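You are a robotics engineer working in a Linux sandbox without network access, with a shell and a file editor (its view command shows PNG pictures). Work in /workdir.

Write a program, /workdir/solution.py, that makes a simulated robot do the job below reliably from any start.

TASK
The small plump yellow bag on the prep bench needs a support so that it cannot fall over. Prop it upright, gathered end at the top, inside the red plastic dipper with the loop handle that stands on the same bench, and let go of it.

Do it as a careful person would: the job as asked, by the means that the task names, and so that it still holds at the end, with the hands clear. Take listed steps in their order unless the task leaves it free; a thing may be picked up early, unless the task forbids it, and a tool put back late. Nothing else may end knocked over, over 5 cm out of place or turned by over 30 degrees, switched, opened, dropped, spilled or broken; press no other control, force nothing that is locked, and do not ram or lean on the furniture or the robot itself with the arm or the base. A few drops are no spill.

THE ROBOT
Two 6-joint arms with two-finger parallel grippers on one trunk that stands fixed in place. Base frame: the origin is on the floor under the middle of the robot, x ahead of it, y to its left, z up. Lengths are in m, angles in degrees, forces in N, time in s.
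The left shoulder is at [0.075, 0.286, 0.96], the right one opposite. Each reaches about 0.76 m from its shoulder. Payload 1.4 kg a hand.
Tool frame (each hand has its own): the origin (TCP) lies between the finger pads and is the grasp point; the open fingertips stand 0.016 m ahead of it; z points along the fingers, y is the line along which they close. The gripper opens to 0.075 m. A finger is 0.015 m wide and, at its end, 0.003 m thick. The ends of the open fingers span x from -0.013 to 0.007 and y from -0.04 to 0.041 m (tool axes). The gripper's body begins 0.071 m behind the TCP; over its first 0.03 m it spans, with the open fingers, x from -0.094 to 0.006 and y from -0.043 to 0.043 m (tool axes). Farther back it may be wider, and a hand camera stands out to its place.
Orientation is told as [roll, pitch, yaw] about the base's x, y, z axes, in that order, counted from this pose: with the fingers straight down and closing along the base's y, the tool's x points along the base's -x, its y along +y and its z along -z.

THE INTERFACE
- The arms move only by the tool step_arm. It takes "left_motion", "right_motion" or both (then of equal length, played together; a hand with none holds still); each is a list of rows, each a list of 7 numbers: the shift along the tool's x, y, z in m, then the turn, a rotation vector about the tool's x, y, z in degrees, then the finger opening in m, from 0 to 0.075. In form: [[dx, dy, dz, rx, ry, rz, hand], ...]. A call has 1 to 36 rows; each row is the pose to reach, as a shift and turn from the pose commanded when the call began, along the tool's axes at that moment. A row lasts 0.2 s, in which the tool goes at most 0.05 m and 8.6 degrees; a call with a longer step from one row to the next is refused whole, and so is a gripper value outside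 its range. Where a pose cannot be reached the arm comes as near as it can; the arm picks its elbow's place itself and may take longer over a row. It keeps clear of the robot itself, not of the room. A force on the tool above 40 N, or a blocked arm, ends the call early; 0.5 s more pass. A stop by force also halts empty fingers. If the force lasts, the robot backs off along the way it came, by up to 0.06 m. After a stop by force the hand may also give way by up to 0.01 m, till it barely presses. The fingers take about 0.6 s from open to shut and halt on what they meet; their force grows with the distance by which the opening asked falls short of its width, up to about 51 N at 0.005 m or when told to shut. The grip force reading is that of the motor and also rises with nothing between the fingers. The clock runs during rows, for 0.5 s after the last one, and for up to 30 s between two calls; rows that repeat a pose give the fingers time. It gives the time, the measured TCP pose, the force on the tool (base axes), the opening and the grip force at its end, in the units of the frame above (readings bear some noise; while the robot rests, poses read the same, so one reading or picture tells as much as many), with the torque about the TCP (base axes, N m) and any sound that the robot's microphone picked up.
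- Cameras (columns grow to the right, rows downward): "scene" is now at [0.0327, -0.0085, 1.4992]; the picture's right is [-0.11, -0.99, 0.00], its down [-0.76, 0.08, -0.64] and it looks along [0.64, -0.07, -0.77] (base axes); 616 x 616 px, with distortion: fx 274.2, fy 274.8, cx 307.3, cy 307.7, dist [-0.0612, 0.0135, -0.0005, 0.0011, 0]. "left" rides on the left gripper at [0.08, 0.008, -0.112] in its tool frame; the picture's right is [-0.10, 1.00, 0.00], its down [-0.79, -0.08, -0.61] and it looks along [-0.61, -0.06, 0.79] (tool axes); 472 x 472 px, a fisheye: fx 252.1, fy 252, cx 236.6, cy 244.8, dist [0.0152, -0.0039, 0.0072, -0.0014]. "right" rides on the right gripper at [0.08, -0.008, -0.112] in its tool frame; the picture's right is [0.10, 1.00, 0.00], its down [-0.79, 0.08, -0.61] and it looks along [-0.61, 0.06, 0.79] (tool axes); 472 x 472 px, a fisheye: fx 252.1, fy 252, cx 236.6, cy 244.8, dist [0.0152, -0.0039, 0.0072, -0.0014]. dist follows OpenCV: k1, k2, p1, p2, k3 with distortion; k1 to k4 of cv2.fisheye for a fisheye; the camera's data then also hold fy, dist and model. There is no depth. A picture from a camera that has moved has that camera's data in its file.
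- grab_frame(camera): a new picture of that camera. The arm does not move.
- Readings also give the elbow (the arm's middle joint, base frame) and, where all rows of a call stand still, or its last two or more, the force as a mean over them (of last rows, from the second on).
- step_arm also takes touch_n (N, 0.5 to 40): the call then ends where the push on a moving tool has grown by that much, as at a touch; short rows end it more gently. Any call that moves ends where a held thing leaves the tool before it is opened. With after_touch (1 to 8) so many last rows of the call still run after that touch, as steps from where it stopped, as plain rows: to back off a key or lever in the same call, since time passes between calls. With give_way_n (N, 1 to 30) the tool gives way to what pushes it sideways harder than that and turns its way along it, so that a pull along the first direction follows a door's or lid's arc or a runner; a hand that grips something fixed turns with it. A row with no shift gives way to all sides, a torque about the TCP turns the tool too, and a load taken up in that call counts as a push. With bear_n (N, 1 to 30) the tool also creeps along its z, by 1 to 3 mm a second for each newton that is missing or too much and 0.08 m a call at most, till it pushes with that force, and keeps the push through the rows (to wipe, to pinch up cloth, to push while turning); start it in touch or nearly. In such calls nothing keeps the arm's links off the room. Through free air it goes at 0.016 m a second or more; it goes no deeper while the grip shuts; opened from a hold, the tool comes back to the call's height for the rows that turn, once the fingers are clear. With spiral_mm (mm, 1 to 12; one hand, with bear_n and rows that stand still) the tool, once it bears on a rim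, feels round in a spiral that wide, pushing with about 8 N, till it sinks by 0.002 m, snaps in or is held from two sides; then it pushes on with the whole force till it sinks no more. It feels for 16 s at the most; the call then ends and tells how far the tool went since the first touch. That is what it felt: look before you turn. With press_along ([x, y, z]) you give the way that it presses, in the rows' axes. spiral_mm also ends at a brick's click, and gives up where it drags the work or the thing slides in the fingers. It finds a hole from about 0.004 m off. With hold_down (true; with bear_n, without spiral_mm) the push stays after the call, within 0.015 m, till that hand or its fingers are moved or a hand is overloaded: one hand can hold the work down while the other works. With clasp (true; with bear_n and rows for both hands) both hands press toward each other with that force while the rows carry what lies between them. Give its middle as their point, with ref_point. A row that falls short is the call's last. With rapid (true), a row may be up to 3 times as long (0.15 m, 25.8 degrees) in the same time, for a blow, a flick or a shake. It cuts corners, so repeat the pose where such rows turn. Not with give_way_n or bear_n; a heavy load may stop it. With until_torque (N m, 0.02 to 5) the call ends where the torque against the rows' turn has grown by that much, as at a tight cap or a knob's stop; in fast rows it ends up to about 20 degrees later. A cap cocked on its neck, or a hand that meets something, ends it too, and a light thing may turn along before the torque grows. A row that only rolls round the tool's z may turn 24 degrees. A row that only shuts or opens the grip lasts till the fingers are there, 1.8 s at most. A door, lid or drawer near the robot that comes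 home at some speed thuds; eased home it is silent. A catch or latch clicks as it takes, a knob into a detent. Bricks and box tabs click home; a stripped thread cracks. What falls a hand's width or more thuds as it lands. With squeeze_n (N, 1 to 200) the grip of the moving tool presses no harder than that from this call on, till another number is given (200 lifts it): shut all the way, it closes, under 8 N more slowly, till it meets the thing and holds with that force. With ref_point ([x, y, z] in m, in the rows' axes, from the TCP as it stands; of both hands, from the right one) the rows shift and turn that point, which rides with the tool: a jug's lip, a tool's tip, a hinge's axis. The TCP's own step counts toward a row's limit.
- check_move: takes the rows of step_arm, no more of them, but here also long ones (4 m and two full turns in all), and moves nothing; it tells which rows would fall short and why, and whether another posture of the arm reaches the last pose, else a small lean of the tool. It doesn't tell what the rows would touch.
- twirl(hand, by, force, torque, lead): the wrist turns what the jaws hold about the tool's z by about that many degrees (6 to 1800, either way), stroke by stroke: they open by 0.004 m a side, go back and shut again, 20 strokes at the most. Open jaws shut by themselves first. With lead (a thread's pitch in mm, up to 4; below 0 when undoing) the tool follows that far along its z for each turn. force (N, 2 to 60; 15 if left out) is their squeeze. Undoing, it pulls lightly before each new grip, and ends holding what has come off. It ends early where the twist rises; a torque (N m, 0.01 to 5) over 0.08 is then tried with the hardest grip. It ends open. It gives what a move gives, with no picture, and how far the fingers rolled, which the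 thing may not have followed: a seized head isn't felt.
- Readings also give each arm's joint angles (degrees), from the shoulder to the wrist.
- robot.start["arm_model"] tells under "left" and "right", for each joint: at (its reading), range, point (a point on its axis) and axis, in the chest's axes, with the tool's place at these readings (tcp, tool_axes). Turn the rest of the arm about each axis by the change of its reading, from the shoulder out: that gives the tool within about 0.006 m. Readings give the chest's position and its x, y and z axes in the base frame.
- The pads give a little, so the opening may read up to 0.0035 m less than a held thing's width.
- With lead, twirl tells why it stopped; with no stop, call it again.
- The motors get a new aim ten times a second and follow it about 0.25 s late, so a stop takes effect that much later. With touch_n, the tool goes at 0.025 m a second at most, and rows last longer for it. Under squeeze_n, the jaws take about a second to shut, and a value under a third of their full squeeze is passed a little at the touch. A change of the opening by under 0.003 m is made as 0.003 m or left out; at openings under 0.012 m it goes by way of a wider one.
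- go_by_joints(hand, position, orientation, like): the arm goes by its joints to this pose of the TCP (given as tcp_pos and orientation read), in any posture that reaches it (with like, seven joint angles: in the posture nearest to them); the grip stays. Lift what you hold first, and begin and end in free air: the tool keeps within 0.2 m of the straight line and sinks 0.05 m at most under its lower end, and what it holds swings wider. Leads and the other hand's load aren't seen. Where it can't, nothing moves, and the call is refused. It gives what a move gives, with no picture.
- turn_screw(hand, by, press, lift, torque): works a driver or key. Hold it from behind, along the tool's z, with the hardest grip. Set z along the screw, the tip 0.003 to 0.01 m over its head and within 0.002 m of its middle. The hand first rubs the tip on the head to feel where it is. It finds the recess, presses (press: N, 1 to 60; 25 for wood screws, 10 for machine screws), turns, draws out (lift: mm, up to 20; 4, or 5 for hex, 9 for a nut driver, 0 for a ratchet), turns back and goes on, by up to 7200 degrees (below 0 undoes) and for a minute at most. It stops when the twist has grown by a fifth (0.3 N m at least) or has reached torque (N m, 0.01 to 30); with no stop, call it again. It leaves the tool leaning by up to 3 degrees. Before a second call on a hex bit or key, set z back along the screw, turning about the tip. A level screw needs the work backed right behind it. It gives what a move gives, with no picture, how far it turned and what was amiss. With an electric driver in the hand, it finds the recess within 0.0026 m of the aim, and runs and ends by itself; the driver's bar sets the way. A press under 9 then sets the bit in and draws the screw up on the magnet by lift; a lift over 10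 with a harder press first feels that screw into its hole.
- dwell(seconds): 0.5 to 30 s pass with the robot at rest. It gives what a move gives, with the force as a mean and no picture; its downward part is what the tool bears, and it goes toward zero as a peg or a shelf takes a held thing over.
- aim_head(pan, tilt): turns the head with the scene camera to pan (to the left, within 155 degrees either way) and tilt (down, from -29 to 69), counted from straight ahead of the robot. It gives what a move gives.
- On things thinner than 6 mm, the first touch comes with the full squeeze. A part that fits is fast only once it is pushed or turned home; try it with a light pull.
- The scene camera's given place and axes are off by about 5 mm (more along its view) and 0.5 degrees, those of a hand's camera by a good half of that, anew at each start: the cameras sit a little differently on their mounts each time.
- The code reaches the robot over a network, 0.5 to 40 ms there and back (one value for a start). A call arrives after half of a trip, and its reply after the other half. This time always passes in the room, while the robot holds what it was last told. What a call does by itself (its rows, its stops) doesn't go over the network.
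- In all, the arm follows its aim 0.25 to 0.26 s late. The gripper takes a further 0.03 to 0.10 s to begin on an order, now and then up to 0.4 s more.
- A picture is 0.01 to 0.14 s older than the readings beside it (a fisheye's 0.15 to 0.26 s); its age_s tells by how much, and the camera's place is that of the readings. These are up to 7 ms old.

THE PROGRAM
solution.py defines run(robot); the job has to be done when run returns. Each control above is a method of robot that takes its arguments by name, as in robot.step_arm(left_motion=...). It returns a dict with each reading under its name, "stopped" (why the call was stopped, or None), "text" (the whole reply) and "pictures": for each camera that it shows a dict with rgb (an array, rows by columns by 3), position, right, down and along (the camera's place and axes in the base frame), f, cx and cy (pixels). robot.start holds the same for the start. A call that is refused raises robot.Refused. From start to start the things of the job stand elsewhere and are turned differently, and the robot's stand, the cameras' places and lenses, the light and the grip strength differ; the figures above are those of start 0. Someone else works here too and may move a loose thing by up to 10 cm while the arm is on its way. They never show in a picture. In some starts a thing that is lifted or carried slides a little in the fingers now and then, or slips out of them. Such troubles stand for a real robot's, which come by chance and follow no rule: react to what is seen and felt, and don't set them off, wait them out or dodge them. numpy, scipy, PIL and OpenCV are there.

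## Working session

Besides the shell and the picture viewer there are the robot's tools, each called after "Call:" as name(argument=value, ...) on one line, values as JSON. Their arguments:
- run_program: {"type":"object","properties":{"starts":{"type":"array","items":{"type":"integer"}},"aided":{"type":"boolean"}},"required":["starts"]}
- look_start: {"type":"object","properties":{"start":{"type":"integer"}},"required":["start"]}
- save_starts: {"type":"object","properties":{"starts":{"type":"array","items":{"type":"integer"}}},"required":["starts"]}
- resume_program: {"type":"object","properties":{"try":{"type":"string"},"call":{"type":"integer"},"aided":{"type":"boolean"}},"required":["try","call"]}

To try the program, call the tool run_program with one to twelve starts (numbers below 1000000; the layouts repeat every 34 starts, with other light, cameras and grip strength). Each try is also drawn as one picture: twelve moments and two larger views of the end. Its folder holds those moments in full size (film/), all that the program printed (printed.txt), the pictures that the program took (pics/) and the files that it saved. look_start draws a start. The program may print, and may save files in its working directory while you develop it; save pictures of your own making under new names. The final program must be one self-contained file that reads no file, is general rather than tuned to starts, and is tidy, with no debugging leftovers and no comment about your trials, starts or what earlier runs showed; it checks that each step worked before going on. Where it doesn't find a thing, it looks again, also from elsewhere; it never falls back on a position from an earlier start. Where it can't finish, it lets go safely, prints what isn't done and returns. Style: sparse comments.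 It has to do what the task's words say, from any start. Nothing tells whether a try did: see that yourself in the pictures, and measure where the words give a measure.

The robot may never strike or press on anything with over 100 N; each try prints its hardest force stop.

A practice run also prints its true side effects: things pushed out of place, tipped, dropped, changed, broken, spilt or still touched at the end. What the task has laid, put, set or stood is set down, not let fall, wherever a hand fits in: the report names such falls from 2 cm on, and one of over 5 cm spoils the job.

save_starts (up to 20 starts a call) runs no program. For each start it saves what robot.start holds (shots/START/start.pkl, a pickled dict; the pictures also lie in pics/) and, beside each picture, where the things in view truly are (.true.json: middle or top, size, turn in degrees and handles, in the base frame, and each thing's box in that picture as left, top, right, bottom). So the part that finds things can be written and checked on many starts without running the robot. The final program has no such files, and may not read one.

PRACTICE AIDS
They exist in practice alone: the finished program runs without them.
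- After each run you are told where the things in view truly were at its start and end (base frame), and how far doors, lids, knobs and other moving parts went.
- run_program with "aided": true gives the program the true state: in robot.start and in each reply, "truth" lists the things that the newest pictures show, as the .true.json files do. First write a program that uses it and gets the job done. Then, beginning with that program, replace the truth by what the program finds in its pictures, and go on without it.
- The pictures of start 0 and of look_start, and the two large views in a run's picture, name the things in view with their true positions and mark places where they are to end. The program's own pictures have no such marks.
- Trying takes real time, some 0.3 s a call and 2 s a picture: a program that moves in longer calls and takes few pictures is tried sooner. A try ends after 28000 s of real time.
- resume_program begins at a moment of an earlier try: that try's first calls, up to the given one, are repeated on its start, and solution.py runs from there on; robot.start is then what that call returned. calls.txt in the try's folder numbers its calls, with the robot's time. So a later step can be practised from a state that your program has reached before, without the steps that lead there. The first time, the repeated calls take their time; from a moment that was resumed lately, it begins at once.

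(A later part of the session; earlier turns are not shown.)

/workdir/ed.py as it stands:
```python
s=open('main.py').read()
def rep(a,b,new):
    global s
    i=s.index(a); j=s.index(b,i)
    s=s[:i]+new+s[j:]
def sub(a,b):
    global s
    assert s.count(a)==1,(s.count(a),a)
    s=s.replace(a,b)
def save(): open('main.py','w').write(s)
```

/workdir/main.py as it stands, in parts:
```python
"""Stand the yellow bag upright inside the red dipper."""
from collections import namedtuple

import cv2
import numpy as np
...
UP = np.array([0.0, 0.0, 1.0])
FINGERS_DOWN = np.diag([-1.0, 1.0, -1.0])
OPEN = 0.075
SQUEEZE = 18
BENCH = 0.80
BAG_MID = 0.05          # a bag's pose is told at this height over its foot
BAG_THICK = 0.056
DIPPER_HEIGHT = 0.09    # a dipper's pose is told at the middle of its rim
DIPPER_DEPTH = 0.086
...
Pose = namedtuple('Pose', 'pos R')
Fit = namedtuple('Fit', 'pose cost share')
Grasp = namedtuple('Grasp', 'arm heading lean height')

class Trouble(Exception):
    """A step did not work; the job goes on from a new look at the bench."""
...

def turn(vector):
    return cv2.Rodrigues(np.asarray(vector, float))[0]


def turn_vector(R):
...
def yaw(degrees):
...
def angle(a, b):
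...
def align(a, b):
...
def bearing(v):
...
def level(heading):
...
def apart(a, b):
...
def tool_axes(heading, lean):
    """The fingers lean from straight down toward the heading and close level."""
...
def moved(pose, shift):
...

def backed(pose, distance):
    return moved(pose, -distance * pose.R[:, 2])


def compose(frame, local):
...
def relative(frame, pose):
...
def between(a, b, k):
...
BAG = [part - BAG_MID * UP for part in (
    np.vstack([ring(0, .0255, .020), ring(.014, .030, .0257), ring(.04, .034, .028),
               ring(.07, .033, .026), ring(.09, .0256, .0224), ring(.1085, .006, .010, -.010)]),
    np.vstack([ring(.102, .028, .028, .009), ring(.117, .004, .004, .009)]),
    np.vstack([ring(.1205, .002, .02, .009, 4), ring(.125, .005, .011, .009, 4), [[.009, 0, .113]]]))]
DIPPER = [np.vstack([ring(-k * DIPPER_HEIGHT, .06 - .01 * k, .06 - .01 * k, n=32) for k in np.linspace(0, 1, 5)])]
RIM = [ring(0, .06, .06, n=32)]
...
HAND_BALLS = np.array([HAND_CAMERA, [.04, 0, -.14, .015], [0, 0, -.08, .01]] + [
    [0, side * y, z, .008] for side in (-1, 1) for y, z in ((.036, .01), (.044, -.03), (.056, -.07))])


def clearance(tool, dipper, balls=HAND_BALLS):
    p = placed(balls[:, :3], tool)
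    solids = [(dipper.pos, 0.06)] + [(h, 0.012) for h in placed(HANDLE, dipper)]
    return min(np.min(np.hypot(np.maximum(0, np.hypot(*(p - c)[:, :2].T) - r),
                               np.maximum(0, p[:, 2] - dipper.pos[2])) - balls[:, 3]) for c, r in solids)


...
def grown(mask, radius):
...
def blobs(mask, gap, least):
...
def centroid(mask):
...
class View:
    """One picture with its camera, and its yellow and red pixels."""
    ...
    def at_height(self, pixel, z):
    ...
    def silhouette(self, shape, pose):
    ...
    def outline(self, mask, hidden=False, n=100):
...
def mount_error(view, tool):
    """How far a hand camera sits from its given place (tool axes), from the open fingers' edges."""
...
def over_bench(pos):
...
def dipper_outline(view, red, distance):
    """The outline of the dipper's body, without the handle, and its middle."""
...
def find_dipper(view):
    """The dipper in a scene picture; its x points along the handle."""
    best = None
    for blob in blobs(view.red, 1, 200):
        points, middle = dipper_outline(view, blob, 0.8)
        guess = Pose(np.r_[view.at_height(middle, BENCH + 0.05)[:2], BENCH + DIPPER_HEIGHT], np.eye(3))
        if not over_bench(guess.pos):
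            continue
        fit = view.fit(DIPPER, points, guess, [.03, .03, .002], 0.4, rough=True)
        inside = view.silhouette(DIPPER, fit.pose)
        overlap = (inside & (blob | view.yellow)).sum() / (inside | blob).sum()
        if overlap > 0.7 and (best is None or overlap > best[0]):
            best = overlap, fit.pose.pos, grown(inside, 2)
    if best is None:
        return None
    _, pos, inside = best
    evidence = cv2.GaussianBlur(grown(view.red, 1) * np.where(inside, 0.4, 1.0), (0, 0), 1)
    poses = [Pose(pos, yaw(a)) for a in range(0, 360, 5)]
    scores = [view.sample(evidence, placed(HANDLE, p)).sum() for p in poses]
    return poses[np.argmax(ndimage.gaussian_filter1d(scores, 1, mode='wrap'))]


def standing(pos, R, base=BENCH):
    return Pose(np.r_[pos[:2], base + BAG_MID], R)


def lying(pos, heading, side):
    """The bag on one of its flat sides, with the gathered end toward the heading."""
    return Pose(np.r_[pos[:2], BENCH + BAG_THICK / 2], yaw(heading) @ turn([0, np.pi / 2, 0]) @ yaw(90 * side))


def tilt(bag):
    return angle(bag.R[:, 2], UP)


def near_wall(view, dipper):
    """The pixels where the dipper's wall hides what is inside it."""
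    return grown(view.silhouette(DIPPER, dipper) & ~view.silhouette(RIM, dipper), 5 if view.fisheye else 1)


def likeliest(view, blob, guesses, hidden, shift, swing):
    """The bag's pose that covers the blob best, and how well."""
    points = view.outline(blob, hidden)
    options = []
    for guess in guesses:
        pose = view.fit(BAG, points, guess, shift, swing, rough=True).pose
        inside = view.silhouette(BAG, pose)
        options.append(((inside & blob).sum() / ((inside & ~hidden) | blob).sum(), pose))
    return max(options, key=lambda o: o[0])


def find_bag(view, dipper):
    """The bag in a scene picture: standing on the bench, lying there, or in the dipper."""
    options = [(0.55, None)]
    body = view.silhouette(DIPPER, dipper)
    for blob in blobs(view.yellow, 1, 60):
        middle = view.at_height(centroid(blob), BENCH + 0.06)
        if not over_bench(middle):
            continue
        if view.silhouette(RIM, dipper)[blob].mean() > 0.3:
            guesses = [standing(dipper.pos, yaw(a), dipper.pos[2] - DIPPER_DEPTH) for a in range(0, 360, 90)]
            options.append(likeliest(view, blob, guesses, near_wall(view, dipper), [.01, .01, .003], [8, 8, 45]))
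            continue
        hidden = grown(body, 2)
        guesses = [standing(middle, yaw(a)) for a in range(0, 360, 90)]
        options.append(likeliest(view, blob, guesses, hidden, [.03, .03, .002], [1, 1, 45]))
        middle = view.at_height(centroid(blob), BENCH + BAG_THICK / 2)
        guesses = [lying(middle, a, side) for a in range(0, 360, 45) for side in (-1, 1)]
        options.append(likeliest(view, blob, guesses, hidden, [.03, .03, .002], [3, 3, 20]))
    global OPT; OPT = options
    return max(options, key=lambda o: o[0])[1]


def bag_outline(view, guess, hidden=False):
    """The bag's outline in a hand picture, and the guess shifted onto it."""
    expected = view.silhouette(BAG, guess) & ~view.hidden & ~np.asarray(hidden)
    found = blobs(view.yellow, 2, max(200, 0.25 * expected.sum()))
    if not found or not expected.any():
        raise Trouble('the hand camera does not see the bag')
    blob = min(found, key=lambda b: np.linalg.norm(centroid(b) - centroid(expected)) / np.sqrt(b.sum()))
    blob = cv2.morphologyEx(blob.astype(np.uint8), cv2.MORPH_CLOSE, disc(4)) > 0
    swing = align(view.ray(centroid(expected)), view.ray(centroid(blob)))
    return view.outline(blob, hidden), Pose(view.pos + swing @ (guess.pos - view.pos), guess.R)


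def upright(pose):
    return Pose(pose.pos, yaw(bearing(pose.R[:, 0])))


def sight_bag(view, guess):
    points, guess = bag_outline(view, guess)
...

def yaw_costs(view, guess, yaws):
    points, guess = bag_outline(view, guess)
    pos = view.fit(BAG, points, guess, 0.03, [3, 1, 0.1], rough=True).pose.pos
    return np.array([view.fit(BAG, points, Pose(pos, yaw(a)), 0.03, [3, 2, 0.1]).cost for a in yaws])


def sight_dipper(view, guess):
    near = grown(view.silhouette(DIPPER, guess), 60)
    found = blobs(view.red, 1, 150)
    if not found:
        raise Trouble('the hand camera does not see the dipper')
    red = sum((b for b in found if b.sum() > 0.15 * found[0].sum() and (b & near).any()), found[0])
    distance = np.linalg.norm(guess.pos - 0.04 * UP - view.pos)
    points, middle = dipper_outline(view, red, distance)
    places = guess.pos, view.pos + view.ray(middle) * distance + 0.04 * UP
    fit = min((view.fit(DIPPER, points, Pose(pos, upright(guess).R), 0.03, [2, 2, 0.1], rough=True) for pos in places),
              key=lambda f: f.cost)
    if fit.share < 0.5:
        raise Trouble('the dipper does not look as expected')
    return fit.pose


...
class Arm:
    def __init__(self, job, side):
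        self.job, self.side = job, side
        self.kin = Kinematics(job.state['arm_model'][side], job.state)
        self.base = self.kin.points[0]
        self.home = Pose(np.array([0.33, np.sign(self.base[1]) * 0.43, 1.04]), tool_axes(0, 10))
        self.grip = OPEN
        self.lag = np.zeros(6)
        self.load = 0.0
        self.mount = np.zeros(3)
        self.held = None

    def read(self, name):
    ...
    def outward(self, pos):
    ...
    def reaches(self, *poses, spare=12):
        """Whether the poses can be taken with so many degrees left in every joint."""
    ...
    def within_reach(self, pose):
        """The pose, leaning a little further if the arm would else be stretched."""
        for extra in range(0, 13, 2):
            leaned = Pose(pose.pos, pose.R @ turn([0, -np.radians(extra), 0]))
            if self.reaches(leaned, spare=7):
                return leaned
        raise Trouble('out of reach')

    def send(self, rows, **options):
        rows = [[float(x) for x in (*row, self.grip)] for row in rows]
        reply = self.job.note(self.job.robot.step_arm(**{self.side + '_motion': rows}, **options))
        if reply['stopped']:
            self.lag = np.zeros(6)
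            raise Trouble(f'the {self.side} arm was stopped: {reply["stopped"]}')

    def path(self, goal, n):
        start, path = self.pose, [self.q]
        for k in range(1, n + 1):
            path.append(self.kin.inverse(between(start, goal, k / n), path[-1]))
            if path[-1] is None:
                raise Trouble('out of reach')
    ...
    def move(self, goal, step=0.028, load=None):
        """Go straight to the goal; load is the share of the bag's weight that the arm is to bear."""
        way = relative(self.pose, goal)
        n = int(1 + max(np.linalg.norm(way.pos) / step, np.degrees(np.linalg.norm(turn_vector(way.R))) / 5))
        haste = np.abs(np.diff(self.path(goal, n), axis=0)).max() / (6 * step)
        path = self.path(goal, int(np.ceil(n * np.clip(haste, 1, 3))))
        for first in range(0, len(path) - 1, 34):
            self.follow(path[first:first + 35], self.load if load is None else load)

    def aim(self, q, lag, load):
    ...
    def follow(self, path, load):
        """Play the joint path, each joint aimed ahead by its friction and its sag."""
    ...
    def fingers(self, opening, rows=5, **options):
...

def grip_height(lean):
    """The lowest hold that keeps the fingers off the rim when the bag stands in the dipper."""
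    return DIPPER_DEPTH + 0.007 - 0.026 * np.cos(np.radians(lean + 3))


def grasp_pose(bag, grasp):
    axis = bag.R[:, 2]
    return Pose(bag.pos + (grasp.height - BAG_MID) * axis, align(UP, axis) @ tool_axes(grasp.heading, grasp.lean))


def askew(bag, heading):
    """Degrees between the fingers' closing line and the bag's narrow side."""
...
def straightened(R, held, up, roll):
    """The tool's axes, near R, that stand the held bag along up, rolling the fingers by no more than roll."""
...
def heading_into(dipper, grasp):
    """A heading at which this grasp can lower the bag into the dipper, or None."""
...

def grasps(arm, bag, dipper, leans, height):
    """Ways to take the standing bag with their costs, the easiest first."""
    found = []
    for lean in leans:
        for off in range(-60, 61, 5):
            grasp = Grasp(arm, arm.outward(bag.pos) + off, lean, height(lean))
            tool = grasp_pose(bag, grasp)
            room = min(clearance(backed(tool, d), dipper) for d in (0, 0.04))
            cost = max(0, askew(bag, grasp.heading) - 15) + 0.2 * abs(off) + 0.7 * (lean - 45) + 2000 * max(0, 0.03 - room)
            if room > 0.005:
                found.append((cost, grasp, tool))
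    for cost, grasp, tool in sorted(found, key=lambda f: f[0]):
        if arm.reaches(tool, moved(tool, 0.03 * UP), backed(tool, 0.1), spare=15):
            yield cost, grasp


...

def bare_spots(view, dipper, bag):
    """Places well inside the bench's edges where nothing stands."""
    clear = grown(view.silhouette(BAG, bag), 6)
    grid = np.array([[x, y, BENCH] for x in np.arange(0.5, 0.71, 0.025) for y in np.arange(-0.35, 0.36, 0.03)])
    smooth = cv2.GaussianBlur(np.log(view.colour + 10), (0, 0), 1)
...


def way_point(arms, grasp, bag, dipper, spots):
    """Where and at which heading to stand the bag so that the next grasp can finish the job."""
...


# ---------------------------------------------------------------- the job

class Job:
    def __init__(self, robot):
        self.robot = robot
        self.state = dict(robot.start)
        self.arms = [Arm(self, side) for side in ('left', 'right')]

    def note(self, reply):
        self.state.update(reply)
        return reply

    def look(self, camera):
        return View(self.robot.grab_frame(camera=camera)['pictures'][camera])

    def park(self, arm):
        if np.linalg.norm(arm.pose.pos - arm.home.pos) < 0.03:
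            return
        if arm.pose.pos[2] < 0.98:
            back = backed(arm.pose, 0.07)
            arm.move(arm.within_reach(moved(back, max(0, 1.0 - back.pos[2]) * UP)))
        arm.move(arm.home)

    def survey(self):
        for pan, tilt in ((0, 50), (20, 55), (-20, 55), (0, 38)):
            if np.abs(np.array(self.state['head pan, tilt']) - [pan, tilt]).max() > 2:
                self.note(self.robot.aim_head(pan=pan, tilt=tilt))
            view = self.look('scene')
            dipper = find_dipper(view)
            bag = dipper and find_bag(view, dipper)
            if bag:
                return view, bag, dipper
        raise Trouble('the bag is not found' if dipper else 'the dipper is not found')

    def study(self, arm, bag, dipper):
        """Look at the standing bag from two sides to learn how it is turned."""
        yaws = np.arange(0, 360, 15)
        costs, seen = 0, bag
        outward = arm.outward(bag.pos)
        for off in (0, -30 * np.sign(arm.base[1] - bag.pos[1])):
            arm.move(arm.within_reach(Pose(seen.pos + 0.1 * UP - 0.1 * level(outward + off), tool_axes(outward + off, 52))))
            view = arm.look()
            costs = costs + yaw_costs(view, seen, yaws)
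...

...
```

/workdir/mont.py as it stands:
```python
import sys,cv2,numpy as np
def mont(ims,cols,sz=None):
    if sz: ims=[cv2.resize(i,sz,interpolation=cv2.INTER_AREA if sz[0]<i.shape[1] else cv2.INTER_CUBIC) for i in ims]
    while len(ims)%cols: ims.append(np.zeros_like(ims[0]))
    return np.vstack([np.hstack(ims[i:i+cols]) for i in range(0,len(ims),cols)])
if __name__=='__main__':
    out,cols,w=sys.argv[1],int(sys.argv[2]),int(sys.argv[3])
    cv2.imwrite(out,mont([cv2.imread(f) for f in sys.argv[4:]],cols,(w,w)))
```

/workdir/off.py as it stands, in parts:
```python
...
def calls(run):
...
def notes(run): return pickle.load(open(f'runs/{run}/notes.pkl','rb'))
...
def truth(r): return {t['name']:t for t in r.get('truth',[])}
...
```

```bash
cd /workdir && cat > e.py <<'E'
from ed import *
import ed
sub("Grasp = namedtuple('Grasp', 'arm heading lean height')","Grasp = namedtuple('Grasp', 'arm heading lean height axis', defaults=[UP])")
sub('''    [0, side * y, z, .008] for side in (-1, 1) for y, z in ((.036, .01), (.044, -.03), (.056, -.07))])
''','''    [0, side * y, z, .008] for side in (-1, 1) for y, z in ((.036, .01), (.044, -.03), (.056, -.07))] + [
    [-.085, side * .04, -.08, .012] for side in (-1, 1)])
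''')
# poses of the bag go to geometry
rep('def standing(pos, R, base=BENCH):','def near_wall(','')
sub('''def upright(pose):
    return Pose(pose.pos, yaw(bearing(pose.R[:, 0])))


''','')
sub('''def clearance(tool, dipper, balls=HAND_BALLS):''','''def standing(pos, R, base=BENCH):
    return Pose(np.r_[pos[:2], base + BAG_MID], R)


def lying(pos, heading, side):
    """The bag on one of its flat sides, with the gathered end toward the heading."""
    return Pose(np.r_[pos[:2], BENCH + BAG_THICK / 2], yaw(heading) @ turn([0, np.pi / 2, 0]) @ yaw(90 * side))


def stands(bag):
    return angle(bag.R[:, 2], UP) < 45


def levelled(pose):
    if stands(pose):
        return Pose(pose.pos, yaw(bearing(pose.R[:, 0])))
    return Pose(pose.pos, lying(pose.pos, bearing(pose.R[:, 2]), np.sign(pose.R[2, 1])).R)


def clearance(tool, dipper, balls=HAND_BALLS):''')
sub("Pose(pos, upright(guess).R), 0.03","Pose(pos, levelled(guess).R), 0.03")
sub("points, middle = dipper_outline(view, blob, 0.8)","points, middle = dipper_outline(view, blob, np.linalg.norm(view.at_height(centroid(blob), BENCH) - view.pos))")
sub('"""The dipper in a scene picture; its x points along the handle."""','"""The dipper in an overview; its x points along the handle."""')
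rep('def near_wall(','def bag_outline(','''def likeliest(view, blob, guesses, hidden, shift, swing):
    """How well the bag can cover the blob, and the pose in which it does."""
    points = view.outline(blob, hidden)
    options = []
    for guess in guesses:
        pose = view.fit(BAG, points, guess, shift, swing, rough=True).pose
        inside = view.silhouette(BAG, pose)
        options.append(((inside & blob).sum() / ((inside & ~hidden) | blob).sum(), pose))
    return max(options, key=first)


def bag_inside(view, blob, dipper):
    wall = grown(view.silhouette(DIPPER, dipper) & ~view.silhouette(RIM, dipper), 8 if view.fisheye else 3)
    guesses = [compose(dipper, standing(np.zeros(3), yaw(a), -DIPPER_DEPTH)) for a in range(0, 360, 45)]
    return likeliest(view, blob, guesses, wall | view.hidden, [.01, .01, .002], [6, 2, 15])


def find_bag(view, dipper):
    """The poses that the bag may have: from afar, lying in the line of sight looks like standing."""
    options = []
    hidden = grown(view.silhouette(DIPPER, dipper), 2) | view.hidden
    for blob in blobs(view.yellow, 1, 60):
        high, low = (view.at_height(centroid(blob), BENCH + z) for z in (0.06, BAG_THICK / 2))
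        if view.silhouette(RIM, dipper)[blob].mean() > 0.3:
            options.append(bag_inside(view, blob, dipper))
        elif over_bench(high):
            guesses = [standing(high, yaw(a)) for a in range(0, 360, 90)]
            options.append(likeliest(view, blob, guesses, hidden, [.03, .03, .002], [1, 1, 45]))
            guesses = [lying(low, a, 1) for a in range(0, 360, 45)]
            options.append(likeliest(view, blob, guesses, hidden, [.03, .03, .002], [3, 3, 20]))
    options.sort(key=first, reverse=True)
    return [levelled(pose) for overlap, pose in options
            if overlap > max(0.55, options[0][0] - 0.15) and apart(pose.pos, options[0][1].pos) < 0.07]


''')
rep('def yaw_costs(','def sight_dipper(','''def best_turn(views, guess):
    """The bag, turned as several hand pictures show it, and the cost of that."""
    if stands(guess):
        turns = [yaw(a) for a in range(0, 360, 15)]
    else:
        turns = [yaw(a + end) @ guess.R @ yaw(side) for a in range(-24, 25, 12) for end in (0, 180) for side in (0, 180)]
    costs = 0
    for view in views:
        points, shifted = bag_outline(view, guess)
        pos = view.fit(BAG, points, shifted, 0.03, [3, 1, 0.1], rough=True).pose.pos
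        costs = costs + np.array([view.fit(BAG, points, Pose(pos, R), 0.03, [3, 2, 0.1]).cost for R in turns])
    return costs.min(), Pose(guess.pos, turns[np.argmin(costs)])


''')
sub('''def turn(vector):''','''def first(pair):
    return pair[0]


def turn(vector):''')
sub('''        raise Trouble('out of reach')

    def send(self, rows, **options):
        rows = [[float(x) for x in (*row, self.grip)] for row in rows]
        reply = self.job.note(self.job.robot.step_arm(**{self.side + '_motion': rows}, **options))
''','''        raise Trouble('out of reach')

    def nearer(self, pose):
        """The pose, drawn toward the trunk if the arm would else be stretched."""
        for pull in np.arange(0, 0.16, 0.015):
            drawn = moved(pose, -pull * level(self.outward(pose.pos)))
            if self.reaches(drawn, spare=7):
                return drawn
        raise Trouble('out of reach')

    def send(self, rows, **options):
        rows = [[float(x) for x in (*row, self.grip)] for row in rows]
        reply = self.job.call('step_arm', **{self.side + '_motion': rows}, **options)
''')
sub('''        for first in range(0, len(path) - 1, 34):
            self.follow(path[first:first + 35], self.load if load is None else load)
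''','''        for i in range(0, len(path) - 1, 34):
            self.follow(path[i:i + 35], self.load if load is None else load)

    def rise(self, z):
        if self.pose.pos[2] < z - 0.005:
            self.move(self.nearer(at_level(self.pose, z)), 0.015)
''')
sub('''def backed(pose, distance):''','''def at_level(pose, z):
    return Pose(np.r_[pose.pos[:2], z], pose.R)


def backed(pose, distance):''')
sub("align(UP, axis) @ tool_axes(grasp.heading, grasp.lean))","align(grasp.axis, axis) @ tool_axes(grasp.heading, grasp.lean))")
rep('def grasps(arm, bag','def bare_spots(','''def room_for(tool, dipper):
    return min(clearance(backed(tool, d), dipper) for d in (0, 0.04))


def standing_grasps(arm, bag, leans, height):
    for lean in leans:
        for off in range(-60, 61, 5):
            heading = arm.outward(bag.pos) + off
            yield (max(0, askew(bag, heading) - 15) + 0.2 * abs(off) + 0.7 * (lean - 45),
                   Grasp(arm, heading, lean, height(lean)))


def lying_grasps(arm, bag):
    for end, lean, height, off in product((180, 0), (15, 28, 40, 45, 50), (0.035, 0.06, 0.075), (0, -8, 8, -16, 16)):
        grasp = Grasp(arm, bearing(bag.R[:, 2]) + end + off, lean, height, bag.R[:, 2])
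        yield 60 * (not rights(grasp)) + 0.3 * abs(lean - 40) + 600 * abs(height - 0.06) + 1.5 * abs(off), grasp


def rights(grasp):
    """Whether the wrist can stand the bag up in this grasp: the fingers have to point toward its foot."""
    return angle(tool_axes(grasp.heading, grasp.lean)[:, 2], -grasp.axis) < 56


def easiest(options, bag, dipper):
    """The cheapest of the grasps that have room and are in reach, with its cost."""
    found = []
    for cost, grasp in options:
        tool = grasp_pose(bag, grasp)
        room = room_for(tool, dipper)
        if room > 0.005:
            found.append((cost + 2000 * max(0, 0.03 - room), grasp, tool))
    for cost, grasp, tool in sorted(found, key=first):
        if grasp.arm.reaches(tool, moved(tool, 0.03 * UP), backed(tool, 0.1), spare=15):
            return cost, grasp
    return np.inf, None


def direct_grasps(arm, bag, dipper):
    leans = [lean for lean in (45, 50, 55, 60) if heading_into(dipper, Grasp(arm, 0, lean, grip_height(lean))) is not None]
    return standing_grasps(arm, bag, leans, grip_height)


''')
rep('def way_point(','# ---------------------------------------------------------------- the job','''def awkwardness(arms, bag, dipper):
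    """The cost of going on from this pose of the bag."""
    if stands(bag):
        arm = nearest(arms, dipper.pos)
        grasps = [(max(0, askew(bag, arm.outward(bag.pos)) - 10), Grasp(arm, arm.outward(bag.pos), 55, 0.07))]
    else:
        grasps = [(max(0, angle(-bag.R[:, 2], level(arm.outward(bag.pos))) - 30),
                   Grasp(arm, bearing(-bag.R[:, 2]), 45, 0.06, bag.R[:, 2])) for arm in arms]
    return min(cost + 400 * max(0, apart(bag.pos, grasp.arm.base) - 0.56)
               + 1000 * max(0, 0.05 - clearance(backed(grasp_pose(bag, grasp), 0.03), dipper)) for cost, grasp in grasps)


def way_point(arms, grasp, bag, dipper, spots):
    """The tool's pose that sets the bag down on the bench where the next grasp gets on best, or None."""
    arm, hold = grasp.arm, relative(bag, grasp_pose(bag, grasp))
    if stands(bag):
        rest, offs = standing(bag.pos, bag.R), range(-50, 51, 10)
    elif rights(grasp):
        rest, offs = standing(bag.pos, align(grasp.axis, UP) @ bag.R), (-115, -108, 108, 115)
        spots = [spot for spot in spots if apart(spot, arm.base) < 0.52]
    else:
        rest, offs = bag, range(-90, 91, 15)
    options = []
    for spot, off in product(spots, offs):
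        there = Pose(np.r_[spot[:2], rest.pos[2]], yaw(arm.outward(spot) + off - grasp.heading) @ rest.R)
        tool = compose(there, hold)
        room = room_for(tool, dipper)
        if room > 0.02:
            options.append((awkwardness(arms, there, dipper) + 0.2 * abs(off) + 40 * apart(spot, bag.pos)
                            + 1000 * max(0, 0.05 - room) + 300 * max(0, 0.55 - spot[0]), tool))
    for _, tool in sorted(options, key=first):
        if arm.reaches(tool, moved(backed(tool, 0.03), 0.04 * UP), moved(tool, 0.04 * UP), spare=15 if stands(bag) else 8):
            return tool
    return None


def plan(arms, bag, dipper, spots):
    """A grasp and, if it cannot finish the job, where it is to set the bag down."""
    cost, direct = np.inf, None
    if stands(bag):
        cost, direct = easiest([o for arm in arms for o in direct_grasps(arm, bag, dipper)], bag, dipper)
        options = [o for arm in arms for o in standing_grasps(arm, bag, (50, 58, 66), lambda lean: 0.066)]
    else:
        options = [o for arm in arms for o in lying_grasps(arm, bag)]
    if cost > 40:
        grasp = easiest(options, bag, dipper)[1]
        stop = grasp and way_point(arms, grasp, bag, dipper, spots)
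        if stop:
            return grasp, stop
    if direct is None:
        raise Trouble('no hand can take the bag where it is')
    return direct, None


''')
sub('''def grip_height(lean):''','''def nearest(arms, pos):
    return min(arms, key=lambda arm: apart(arm.base, pos))


def grip_height(lean):''')
sub("from collections import namedtuple\n","from collections import namedtuple\nfrom itertools import product\n")
i=ed.s.index('class Job:')
ed.s=ed.s[:i]+'''class Job:
    def __init__(self, robot):
        self.robot = robot
        self.state = dict(robot.start)
        self.arms = [Arm(self, side) for side in ('left', 'right')]
        self.dipper = None
        self.offset = 0.0   # by how much the holding arm reads its height too high

    def call(self, control, **arguments):
        try:
            reply = getattr(self.robot, control)(**arguments)
        except self.robot.Refused as refusal:
            raise Trouble(f'{control} was refused: {refusal}') from None
        self.state.update(reply)
        return reply

    def look(self, camera):
        return View(self.robot.grab_frame(camera=camera)['pictures'][camera])

    def park(self, arm):
        if np.linalg.norm(arm.pose.pos - arm.home.pos) < 0.03:
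            return
        try:
            if arm.pose.pos[2] < 0.98:
                back = backed(arm.pose, 0.07)
                arm.move(arm.nearer(at_level(back, max(1.0, back.pos[2]))))
            arm.move(arm.home)
        except Trouble:
            angles = Rotation.from_matrix(arm.home.R @ FINGERS_DOWN).as_euler('xyz', degrees=True)
            self.call('go_by_joints', hand=arm.side, position=arm.home.pos.tolist(), orientation=angles.tolist())

    def clear_hands(self):
        for arm in self.arms:
            if self.holds(arm):
                self.touch_down(arm, at_level(arm.pose, BENCH + 0.03))
            if arm.grip < OPEN:
                self.let_go(arm)
            self.park(arm)
            if arm.mount is None:
                arm.mount = mount_error(self.look(arm.side), arm.pose)

    def overviews(self):
        for pan, tilt in ((0, 50), (20, 55), (-20, 55), (0, 38)):
            if np.abs(np.array(self.state['head pan, tilt']) - [pan, tilt]).max() > 2:
                self.call('aim_head', pan=pan, tilt=tilt)
            yield self.look('scene')
        for arm in self.arms:
            pos = np.array([0.44, 0.5 * arm.base[1], 1.06])
            arm.move(arm.nearer(Pose(pos, tool_axes(arm.outward(pos), 15))))
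            view = arm.look()
            self.park(arm)
            yield view

    def survey(self):
        dipper = None
        for view in self.overviews():
            found = find_dipper(view)
            dipper = dipper or found
            bags = dipper and find_bag(view, found or dipper)
            if bags:
                self.dipper = dipper
                return view, bags
        raise Trouble('the bag is not found' if dipper else 'the dipper is not found')

    def update_dipper(self):
        """Look whether the dipper has been moved; an arm may hide it."""
        found = find_dipper(self.look('scene'))
        if found and apart(found.pos, self.dipper.pos) > 0.025:
            self.dipper = found

    def peer(self, arm, pos, off=0):
        heading = arm.outward(pos) + off
        arm.move(arm.within_reach(Pose(np.r_[pos[:2], BENCH + 0.165] - 0.1 * level(heading), tool_axes(heading, 52))))
        return arm.look()

    def study(self, arm, guesses):
        """Look at the bag from two sides to learn whether it stands and how it is turned."""
        pos = guesses[0].pos
        views = [self.peer(arm, pos, off) for off in (0, -30 * np.sign(arm.base[1] - pos[1]))]
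        options = [best_turn(views, guess) for guess in guesses]
        bag = min(options, key=lambda o: o[0] * (1 if stands(o[1]) else 1.3))[1]
        seen = sight_bag(views[-1], bag)
        if apart(seen.pos, bag.pos) > 0.045:
            raise Trouble('the bag has been moved')
        return Pose(bag.pos, levelled(seen).R), seen.pos

    def take(self, grasp, bag, pos):
        """Close in on the bag by the hand camera, grip it and lift it a little."""
        arm = grasp.arm
        arm.move(arm.within_reach(moved(backed(grasp_pose(Pose(pos, bag.R), grasp), 0.11), 0.015 * UP)))
        self.update_dipper()
        if room_for(grasp_pose(bag, grasp), self.dipper) < 0.005:
            raise Trouble('the dipper has been moved')
        seen = self.follow_bag(arm, pos, bag.R, 0.045)
        for back, tolerance in ((0.075, 0.008), (0.045, 0.003), (0.02, 0.003), (0, 0.003)):
            for _ in range(3):
                if back > 0.04:
                    axes = arm.within_reach(grasp_pose(seen, grasp)).R
                arm.move(backed(Pose(grasp_pose(seen, grasp).pos, axes), back), 0.01)
                seen = self.follow_bag(arm, seen.pos, bag.R, 0.025)
                miss = relative(arm.pose, backed(Pose(grasp_pose(seen, grasp).pos, axes), back)).pos
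                if np.linalg.norm(miss * [0.5, 1, 0.5]) < tolerance:
                    break
        arm.held = relative(arm.pose, seen)
        self.offset = arm.pose.pos[2] - grasp_pose(bag, grasp).pos[2]
        arm.fingers(0.0, 8, squeeze_n=SQUEEZE)
        self.check_hold(arm)
        arm.move(arm.within_reach(moved(arm.pose, 0.03 * UP)), 0.008, load=1)
        self.check_hold(arm)

    def follow_bag(self, arm, pos, R, slack):
        seen = sight_bag(arm.look(), Pose(pos, R))
        if apart(seen.pos, pos) > slack:
            raise Trouble('the bag has been moved')
        return seen

    def holds(self, arm):
        return arm.grip == 0 and arm.read('opening') > 0.02

    def check_hold(self, arm, view=None):
        """Make sure that the bag is in the fingers, and note how it sits there."""
        if not self.holds(arm):
            raise Trouble('the bag is not in the fingers')
        view = view or arm.look()
        guess = compose(arm.pose, arm.held)
        points, shifted = bag_outline(view, guess, grown(view.silhouette(BAG[1:], guess), 20))
        fits = (view.fit(BAG, points, guess, 1e-5, 1e-3),
                view.fit(BAG, points, guess, [.001, .003, .003], [5, 0.5, 2], rough=True),
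                view.fit(BAG, points, shifted, 0.01, [10, 8, 10], rough=True))
        fit = fits[np.argmin([f.cost + doubt for f, doubt in zip(fits, (0, 20, 40))])]
        if fit.share < 0.4 or np.linalg.norm(fit.pose.pos - arm.pose.pos) > 0.08:
            raise Trouble('the bag is not seen in the fingers')
        arm.held = relative(arm.pose, fit.pose)

    def touch_down(self, arm, goal, beyond=0.03):
        """Lower the bag in short steps till the arm no longer follows."""
        owed = 0.0
        while owed < 0.012 and arm.pose.pos[2] > goal.pos[2] - beyond:
            before = arm.pose.pos[2]
            arm.move(at_level(goal, before - 0.004))
            sunk = before - arm.pose.pos[2]
            owed = 0.0 if sunk > 0.003 else owed + 0.004 - sunk

    def let_go(self, arm, opening=OPEN):
        arm.held, arm.load = None, 0.0
        arm.fingers(min(OPEN, opening))
        arm.move(arm.within_reach(moved(backed(arm.pose, 0.03), 0.035 * UP)), 0.01)
        arm.fingers(OPEN, 2)

    def over_the_rim(self, grasp):
        return BENCH + DIPPER_HEIGHT + 0.025 + grasp.height + self.offset

    def put_on_bench(self, grasp, stop):
        arm = grasp.arm
        stop = moved(stop, self.offset * UP)
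        if (stop.R @ arm.held.R)[2, 2] > 0.7:
            stop = Pose(stop.pos, straightened(stop.R, arm.held, UP, 15))
        above = arm.within_reach(moved(stop, 0.03 * UP))
        balls = np.vstack([HAND_BALLS, [*arm.held.pos, 0.06]])
        in_the_way = min(clearance(between(arm.pose, above, k), self.dipper, balls) for k in np.linspace(0, 1, 12)) < 0.01
        if in_the_way or angle(arm.pose.R[:, 0], stop.R[:, 0]) > 75:
            arm.rise(self.over_the_rim(grasp))
            R = align(stop.R[:, 2], -UP) @ stop.R if stop.R[2, 0] > 0 else stop.R
            arm.move(arm.nearer(Pose(at_level(stop, self.over_the_rim(grasp)).pos, R)), 0.02)
        arm.move(above, 0.02)
        self.touch_down(arm, stop)
        self.let_go(arm)

    def put_in_dipper(self, grasp):
        arm = grasp.arm
        arm.rise(self.over_the_rim(grasp))
        self.check_hold(arm)
        self.update_dipper()
        heading = heading_into(self.dipper, grasp)
        if heading is None:
            raise Trouble('the dipper is out of reach')
        R = yaw(heading - bearing(arm.pose.R[:, 2])) @ arm.pose.R
        arm.move(arm.within_reach(Pose(np.r_[self.dipper.pos[:2], self.over_the_rim(grasp)] - 0.02 * level(heading), R)), 0.02)
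        seen = moved(self.dipper, self.offset * UP)
        for attempt in range(5):
            view = arm.look()
            seen = self.follow_dipper(view, seen, 0.03 if attempt else 0.055)
            self.check_hold(arm, view)
            goal = inside(seen, arm.held, straightened(R, arm.held, seen.R[:, 2], 3), DIPPER_DEPTH + 0.02)
            goal = inside(seen, arm.held, arm.within_reach(goal).R, DIPPER_DEPTH + 0.02)
            if attempt and apart(goal.pos, arm.pose.pos) < 0.007:
                break
            arm.move(goal, 0.012)
        else:
            raise Trouble('the bag does not come to rest over the dipper')
        for height in (0.05, 0.014):
            lower = inside(seen, arm.held, goal.R, height)
            arm.move(lower, 0.01)
            if height > 0.03 and arm.pose.pos[2] > lower.pos[2] + 0.015:
                raise Trouble('the bag does not go into the dipper')
            seen = self.follow_dipper(arm.look(), seen, 0.025)
        self.touch_down(arm, inside(seen, arm.held, goal.R, 0), 0.015)
        self.let_go(arm, arm.read('opening') + 0.013)

    def follow_dipper(self, view, guess, slack):
        seen = sight_dipper(view, guess)
        if apart(seen.pos, guess.pos) > slack:
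            self.dipper = Pose(at_level(seen, BENCH + DIPPER_HEIGHT).pos, self.dipper.R)
            raise Trouble('the dipper has been moved')
        return seen

    def inspect(self):
        """The tilt of the bag in the dipper, from close by."""
        view = self.peer(nearest(self.arms, self.dipper.pos), self.dipper.pos)
        dipper = sight_dipper(view, self.dipper)
        options = [bag_inside(view, blob, dipper) for blob in blobs(view.yellow, 2, 300)
                   if grown(view.silhouette(RIM, dipper), 5)[blob].any()]
        overlap, bag = max(options, key=first, default=(0, None))
        if overlap < 0.6:
            raise Trouble('the bag is not seen standing in the dipper')
        return angle(bag.R[:, 2], dipper.R[:, 2])

    def round(self):
        """Look at the bench and do the next step; True once the bag stands in the dipper."""
        view, guesses = self.survey()
        if apart(guesses[0].pos, self.dipper.pos) < 0.05:
            if self.inspect() > 25:
                raise Trouble('the bag leans in the dipper')
            return True
        arm = nearest(self.arms, guesses[0].pos)
        bag, pos = self.study(arm, guesses)
        spots = bare_spots(view, self.dipper, bag)
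        grasp, stop = plan(self.arms, bag, self.dipper, spots)
        if grasp.arm is not arm:
            self.park(arm)
            pos = bag.pos + 0.015 * UP
        try:
            self.take(grasp, bag, pos)
            if stop:
                self.put_on_bench(grasp, stop)
            else:
                self.put_in_dipper(grasp)
        except Trouble:
            grasp.arm.fingers(grasp.arm.grip)
            if self.holds(grasp.arm):
                self.update_dipper()
                spots = [spot for spot in spots if apart(spot, self.dipper.pos) > 0.15]
                self.put_on_bench(grasp, way_point(self.arms, grasp, bag, self.dipper, spots) or grasp_pose(bag, grasp))
            raise
        return False

    def work(self):
        done, problem, setbacks = False, 'it could not be brought there', 0
        for _ in range(12):
            try:
                self.clear_hands()
                if done or setbacks > 5:
                    break
                done = self.round()
            except Trouble as trouble:
                problem, setbacks = trouble, setbacks + 1
        if not done:
            print(f'Not done: the bag does not stand upright in the dipper; {problem}.')


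def run(robot):
    Job(robot).work()
'''
sub("self.mount = np.zeros(3)","self.mount = None")
save()
E
python3 e.py; python3 -c "import main"; cat > dbg.py <<'E'



import pickle, traceback
class Spy:
    def __init__(self, robot):
        self._r = robot; self.calls = []; self.notes = []
    def __getattr__(self, k):
        v = getattr(self._r, k)
        if k in ('start', 'Refused') or not callable(v): return v
        def f(**kw):
            r = v(**kw); self.calls.append((k, kw, dict(r))); return r
        return f
    def save(self):
        pickle.dump([('start', {}, dict(self._r.start))] + self.calls, open('calls.pkl', 'wb'))
        pickle.dump(self.notes, open('notes.pkl', 'wb'))
_run = run
def _plain(x):
    if isinstance(x, Arm): return x.side
    if isinstance(x, (View, Job)): return None
    if isinstance(x, np.ndarray) and x.size > 50: return None
    if isinstance(x, (tuple, list)): return [_plain(y) for y in x]
    return None if callable(x) else x
def run(robot):
    spy = Spy(robot)
    def wrap(owner, name):
        fn = owner[name] if isinstance(owner, dict) else getattr(owner, name)
        def g(*a, **k):
            n0 = len(spy.calls)
            try: out = fn(*a, **k)
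            except Exception as e:
                if name in ('round', 'clear_hands', 'put_on_bench'): print(len(spy.calls), name, 'TROUBLE', e)
                spy.notes.append((name, n0, len(spy.calls), _plain(a), 'EXC ' + str(e), None)); raise
            if name == 'touch_down' and 'truth' in robot.start: spy.grab_frame(camera=a[1].side)
            if name == 'plan': print(len(spy.calls), 'plan', 'stands' if stands(a[1]) else 'lies %.0f' % bearing(a[1].R[:, 2]), a[1].pos[:2].round(2), out[0].arm.side, 'h', round(out[0].heading), 'l', out[0].lean, round(out[0].height, 3), 'askew', round(askew(a[1], out[0].heading)), out[1] and out[1].pos.round(2))
            if name == 'inspect': print('inspect', round(out, 1))
            spy.notes.append((name, n0, len(spy.calls), _plain(a), _plain(out), _plain(a[1].held) if name == 'check_hold' else None)); return out
        if isinstance(owner, dict): owner[name] = g
        else: setattr(owner, name, g)
    for n in ('sight_bag', 'sight_dipper', 'find_bag', 'find_dipper', 'mount_error', 'best_turn', 'plan', 'bag_inside'): wrap(globals(), n)
    for n in ('check_hold', 'touch_down', 'take', 'let_go', 'round', 'clear_hands', 'inspect', 'put_on_bench', 'study'): wrap(Job, n)
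    wrap(Arm, 'move')
    try: _run(spy)
    finally:
        spy.grab_frame(camera='scene'); spy.save()
E
cat > show.py <<'E'
from off import *
run=sys.argv[1]; C=calls(run); N=notes(run)
lo=int(sys.argv[2]) if len(sys.argv)>2 else 0; hi=int(sys.argv[3]) if len(sys.argv)>3 else 9999
def fp(p):
    if p is None or isinstance(p,str): return str(p)
    pos,R=p; return f'{(np.array(pos)*1000).round().astype(int)} yaw {bearing(R[:,0]):.0f} tilt {angle(R[:,2],UP):.1f}>{bearing(R[:,2]):.0f}'
for name,n0,n1,a,out,ex in N:
    if not lo<=n1<=hi: continue
    r=C[n1][2]; B=truth(r).get('mung bean packet'); B=B and (B['centre'],B['yaw'],B.get('tilt'))
    if name=='move':
        g=Pose(*a[1]); t=tool(r,a[0])
        print(n1,f"t{r['t']:.0f} move {a[0][0]} {(g.pos*1000).round().astype(int)} h{bearing(g.R[:,1])-90:.0f} l{angle(g.R[:,2],-UP)*-np.sign(g.R[2,0]):.0f} err {((t.pos-g.pos)*1000).round()} {np.degrees(np.linalg.norm(turn_vector(t.R@g.R.T))):.0f}d Fz {r[a[0]+'_wrist_force'][2]} op {r[a[0]+'_opening']}",out or '')
    elif name in('sight_bag',): print(n1,name,fp(out),'|',B)
    elif name=='find_bag': print(n1,name,[fp(o) for o in out],'|',B)
    elif name in('best_turn','bag_inside'): print(n1,name,out if isinstance(out,str) else (round(float(out[0]),2),fp(out[1])),'|',B)
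    elif name in('sight_dipper','find_dipper'):
        T=truth(r).get('dipper'); print(n1,name,fp(out),'|',T and (T['top'],T['yaw']))
    elif name=='check_hold':
        h=ex and Pose(*ex)
        print(n1,name,out or '',h and ((h.pos*1000).round(), fp(compose(tool(r,a[1]),h))),'|',B)
    elif name=='mount_error': print(n1,name,(out*1000).round(1))
    elif name in('plan','study','take','clear_hands','put_on_bench'):
        if isinstance(out,str): print(n1,name,out)
    else: print(n1,name,out,B if name=='touch_down' else '')
E
cat main.py dbg.py > solution.py; for s in 2 6 9 14 15 19; do tail -1 runs/011_start$s/calls.txt; done
```

```text
34 48.0 s grab_frame
34 46.5 s grab_frame
38 58.3 s grab_frame
34 46.7 s grab_frame
36 48.3 s grab_frame
38 52.6 s grab_frame
```

Call:
run_program(starts=[0,1,3,11], aided=true)

```text
start 0: the program ran to its end; ended at 86 s after 59 calls; force stops 0; side effects: none; picture: runs/013_start0/film.png
truly, at the start (base frame, m): mung bean packet middle [0.534, -0.179, 0.857], turned -66.0 degrees; water dipper middle [0.532, 0.145, 0.845], turned 138.0 degrees
truly, at the end (base frame, m): mung bean packet middle [0.54, 0.116, 0.865], turned -37.0 degrees; dipper top [0.548, 0.126, 0.804], turned 137.0 degrees; water dipper middle [0.531, 0.142, 0.845], turned 137.0 degrees
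truly, parts that move: spoon drawer slides from 0 (shut) to 315 (open) mm: 0 at the start, 0 to 0 on the way, 0 at the end; utensil drawer slides from 0 (shut) to 315 (open) mm: 0 at the start, 0 to 0 on the way, 0 at the end
10 plan stands [ 0.52 -0.17] left h -46 l 50 0.077 askew 2 None
inspect 14.5

start 1: the program ran to its end; ended at 135 s after 96 calls; force stops 0; side effects: none; picture: runs/013_start1/film.png
truly, at the start (base frame, m): mung bean packet middle [0.611, -0.191, 0.857], turned -139.0 degrees; water dipper middle [0.588, 0.138, 0.845], turned -87.0 degrees
truly, at the end (base frame, m): mung bean packet middle [0.595, 0.164, 0.861], turned -178.0 degrees; dipper top [0.587, 0.162, 0.804], turned -87.0 degrees; water dipper middle [0.588, 0.138, 0.845], turned -87.0 degrees
truly, parts that move: spoon drawer slides from 0 (shut) to 315 (open) mm: 0 at the start, 0 to 0 on the way, 0 at the end; utensil drawer slides from 0 (shut) to 315 (open) mm: 0 at the start, 0 to 0 on the way, 0 at the end
10 plan stands [ 0.64 -0.19] right h 16 l 50 0.066 askew 11 [ 0.55 -0.02  0.87]
48 plan stands [ 0.57 -0.02] left h -2 l 45 0.076 askew 13 None
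inspect 4.0

start 3: the program ran to its end; ended at 80 s after 57 calls; force stops 0; side effects: none; picture: runs/013_start3/film.png
truly, at the start (base frame, m): mung bean packet middle [0.516, -0.061, 0.857], turned 155.0 degrees; water dipper middle [0.599, 0.124, 0.845], turned 89.0 degrees
truly, at the end (base frame, m): mung bean packet middle [0.604, 0.1, 0.861], turned 172.0 degrees; dipper top [0.599, 0.101, 0.804], turned 89.0 degrees
truly, parts that move: spoon drawer slides from 0 (shut) to 315 (open) mm: 0 at the start, 0 to 0 on the way, 0 at the end
10 plan stands [ 0.52 -0.07] left h -28 l 45 0.076 askew 11 None
inspect 1.2

start 11: the program ran to its end; ended at 135 s after 99 calls; force stops 0; side effects: none; picture: runs/013_start11/film.png
truly, at the start (base frame, m): mung bean packet middle [0.689, -0.054, 0.857], turned 175.0 degrees; water dipper middle [0.578, 0.131, 0.845], turned -107.0 degrees
truly, at the end (base frame, m): mung bean packet middle [0.591, 0.156, 0.861], turned 166.0 degrees; dipper top [0.585, 0.154, 0.804], turned -107.0 degrees; water dipper middle [0.578, 0.131, 0.845], turned -107.0 degrees
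truly, parts that move: spoon drawer slides from 0 (shut) to 315 (open) mm: 0 at the start, 0 to 0 on the way, 0 at the end
10 plan stands [ 0.7  -0.06] right h 16 l 58 0.066 askew 15 [ 0.52 -0.08  0.87]
53 plan stands [ 0.53 -0.08] left h -29 l 45 0.076 askew 13 None
inspect 3.8
```

```bash
cd /workdir && python3 show.py 013_start0
```

```text
1 t4 move l [ 330  430 1040] h0 l10 err [-1.  0. -0.] 0d Fz -2.0 op 0.0749 
2 mount_error [2.1 0.9 0.6]
3 t7 move r [ 330 -430 1040] h0 l10 err [ 2. -2. -1.] 0d Fz -3.2 op 0.0749 
4 mount_error [-1.5  1.8  1.5]
6 find_dipper [539 135 888] yaw 140 tilt 0.0>0 | ([0.55, 0.129, 0.804], 138.0)
6 find_bag ['[ 523 -172  850] yaw -64 tilt 0.0>0', '[ 556 -185  828] yaw -122 tilt 90.0>148'] | ([0.534, -0.179, 0.857], -66.0, 0)
7 t11 move r [ 426 -199  965] h15 l52 err [-3.  3. -2.] 0d Fz 0.7 op 0.0749 
9 t13 move r [ 453 -243  965] h45 l52 err [ 0. -1.  2.] 0d Fz -0.8 op 0.0749 
10 best_turn (48.65, '[ 523 -172  850] yaw -45 tilt 0.0>0') | ([0.534, -0.179, 0.857], -66.0, 0)
10 best_turn (295.82, '[ 556 -185  828] yaw -98 tilt 90.0>172') | ([0.534, -0.179, 0.857], -66.0, 0)
10 sight_bag [ 542 -177  845] yaw -48 tilt 1.5>128 | ([0.534, -0.179, 0.857], -66.0, 0)
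11 t16 move r [ 414 -283 1009] h45 l52 err [2. 0. 2.] 0d Fz -1.3 op 0.0749 
12 t20 move r [ 330 -430 1040] h0 l10 err [-1. -0. -2.] 1d Fz -2.1 op 0.0749 
13 t25 move l [ 464 -112  978] h-46 l50 err [-4.  0. -3.] 1d Fz -1.3 op 0.0749 
14 find_dipper None | None
15 sight_bag [ 526 -163  849] yaw -49 tilt 0.6>-118 | ([0.534, -0.179, 0.857], -66.0, 0)
16 t27 move l [ 485 -123  925] h-46 l50 err [-1. -1. -0.] 0d Fz -1.3 op 0.0749 
17 sight_bag [ 533 -165  846] yaw -47 tilt 0.6>31 | ([0.534, -0.179, 0.857], -66.0, 0)
18 t29 move l [ 509 -140  902] h-46 l50 err [ 1. -1.  2.] 0d Fz -0.4 op 0.0749 
19 sight_bag [ 536 -166  846] yaw -48 tilt 0.8>37 | ([0.534, -0.179, 0.857], -66.0, 0)
20 t31 move l [ 526 -155  886] h-46 l50 err [-0.  1.  1.] 0d Fz -0.4 op 0.0749 
21 sight_bag [ 542 -172  840] yaw -56 tilt 0.9>40 | ([0.534, -0.179, 0.857], -66.0, 0)
22 t32 move l [ 531 -160  881] h-46 l50 err [ 0. -0.  0.] 0d Fz -0.6 op 0.0749 
23 sight_bag [ 541 -171  842] yaw -54 tilt 0.9>36 | ([0.534, -0.179, 0.857], -66.0, 0)
24 t34 move l [ 542 -171  870] h-46 l50 err [-2. -2.  1.] 1d Fz 1.3 op 0.0749 
25 sight_bag [ 539 -172  845] yaw -47 tilt 0.9>39 | ([0.534, -0.179, 0.857], -66.0, 0)
27 check_hold  (array([15.,  0., 11.]), '[ 540 -170  848] yaw -48 tilt 7.1>35') | ([0.538, -0.176, 0.86], -64.0, 7)
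28 t41 move l [ 541 -171  897] h-45 l50 err [-1. -0.  3.] 0d Fz -1.9 op 0.0525 
29 check_hold  (array([15.,  0., 11.]), '[ 539 -171  881] yaw -48 tilt 7.1>38') | ([0.545, -0.172, 0.89], -63.0, 7)
30 t43 move l [ 518 -150  986] h-45 l50 err [2. 1. 3.] 0d Fz -0.2 op 0.0525 
31 check_hold  (array([15.,  0., 11.]), '[ 520 -149  970] yaw -48 tilt 7.1>40') | ([0.527, -0.151, 0.98], -63.0, 7)
32 find_dipper None | None
34 t53 move l [520 141 986] h-19 l50 err [1. 1. 1.] 0d Fz 0.0 op 0.0525 
35 sight_dipper [552 133 877] yaw 140 tilt 3.6>-14 | None
35 check_hold  (array([15.,  0., 11.]), '[521 142 968] yaw -21 tilt 7.1>68') | ([0.518, 0.137, 0.983], -37.0, 7)
36 t55 move l [565 130 965] h-19 l47 err [-1.  1.  2.] 0d Fz -3.7 op 0.0525 
37 sight_dipper [552 133 880] yaw 140 tilt 3.9>-19 | None
37 check_hold  (array([15.,  0., 11.]), '[563 132 948] yaw -21 tilt 5.2>31') | ([0.561, 0.128, 0.962], -37.0, 5)
38 t57 move l [561 130 912] h-19 l47 err [-0. -1. -0.] 0d Fz 0.0 op 0.0525 
39 sight_dipper [555 131 878] yaw 140 tilt 4.4>-6 | None
40 t59 move l [562 128 874] h-19 l47 err [ 1.  1. -0.] 0d Fz -0.2 op 0.0525 
41 sight_dipper [556 131 879] yaw 140 tilt 6.4>-25 | None
42 t60 move l [561 130 870] h-19 l47 err [ 0. -0.  1.] 0d Fz -0.5 op 0.0525 
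43 t62 move l [561 130 867] h-19 l47 err [ 1. -1.  0.] 0d Fz -0.1 op 0.0523 
44 t63 move l [561 130 863] h-19 l47 err [2. 0. 3.] 1d Fz 0.9 op 0.0523 
45 t64 move l [561 130 862] h-19 l47 err [ 2. -2.  4.] 1d Fz 0.9 op 0.0523 
46 t66 move l [561 130 862] h-19 l47 err [4. 0. 4.] 1d Fz 1.0 op 0.0523 
47 t67 move l [561 130 862] h-19 l47 err [ 3. -2.  4.] 1d Fz 1.9 op 0.052 
48 touch_down None ([0.561, 0.125, 0.863], -38.0, 5)
50 t71 move l [542 134 920] h-19 l48 err [ -8.   6. -17.] 4d Fz -3.5 op 0.065 
51 let_go None 
51 round False 
52 t74 move l [ 485  155 1000] h-19 l43 err [ 9. -5. 18.] 1d Fz -2.1 op 0.0749 
53 t77 move l [ 330  430 1040] h0 l10 err [-0. -1. -0.] 1d Fz -3.0 op 0.0749 
54 find_dipper [538 132 887] yaw 140 tilt 0.0>0 | ([0.548, 0.126, 0.804], 137.0)
54 bag_inside (0.89, '[536 117 850] yaw 9 tilt 15.4>109') | ([0.54, 0.116, 0.865], -37.0, 19)
54 find_bag ['[536 117 850] yaw 9 tilt 0.0>0'] | ([0.54, 0.116, 0.865], -37.0, 19)
55 t81 move l [444 165 965] h-19 l52 err [-2. -0. -2.] 1d Fz 1.7 op 0.0749 
56 sight_dipper [558 123 861] yaw 140 tilt 4.6>-3 | ([0.548, 0.126, 0.804], 137.0)
56 bag_inside (0.87, '[567 104 833] yaw -42 tilt 14.9>73') | ([0.54, 0.116, 0.865], -37.0, 19)
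56 inspect 14.453876162729483 
56 round True 
57 t83 move l [ 390  183 1007] h-20 l52 err [ 1. -0.  2.] 1d Fz 0.7 op 0.0749 
58 t86 move l [ 330  430 1040] h0 l10 err [-1.  0. -1.] 1d Fz -3.7 op 0.0749 
```

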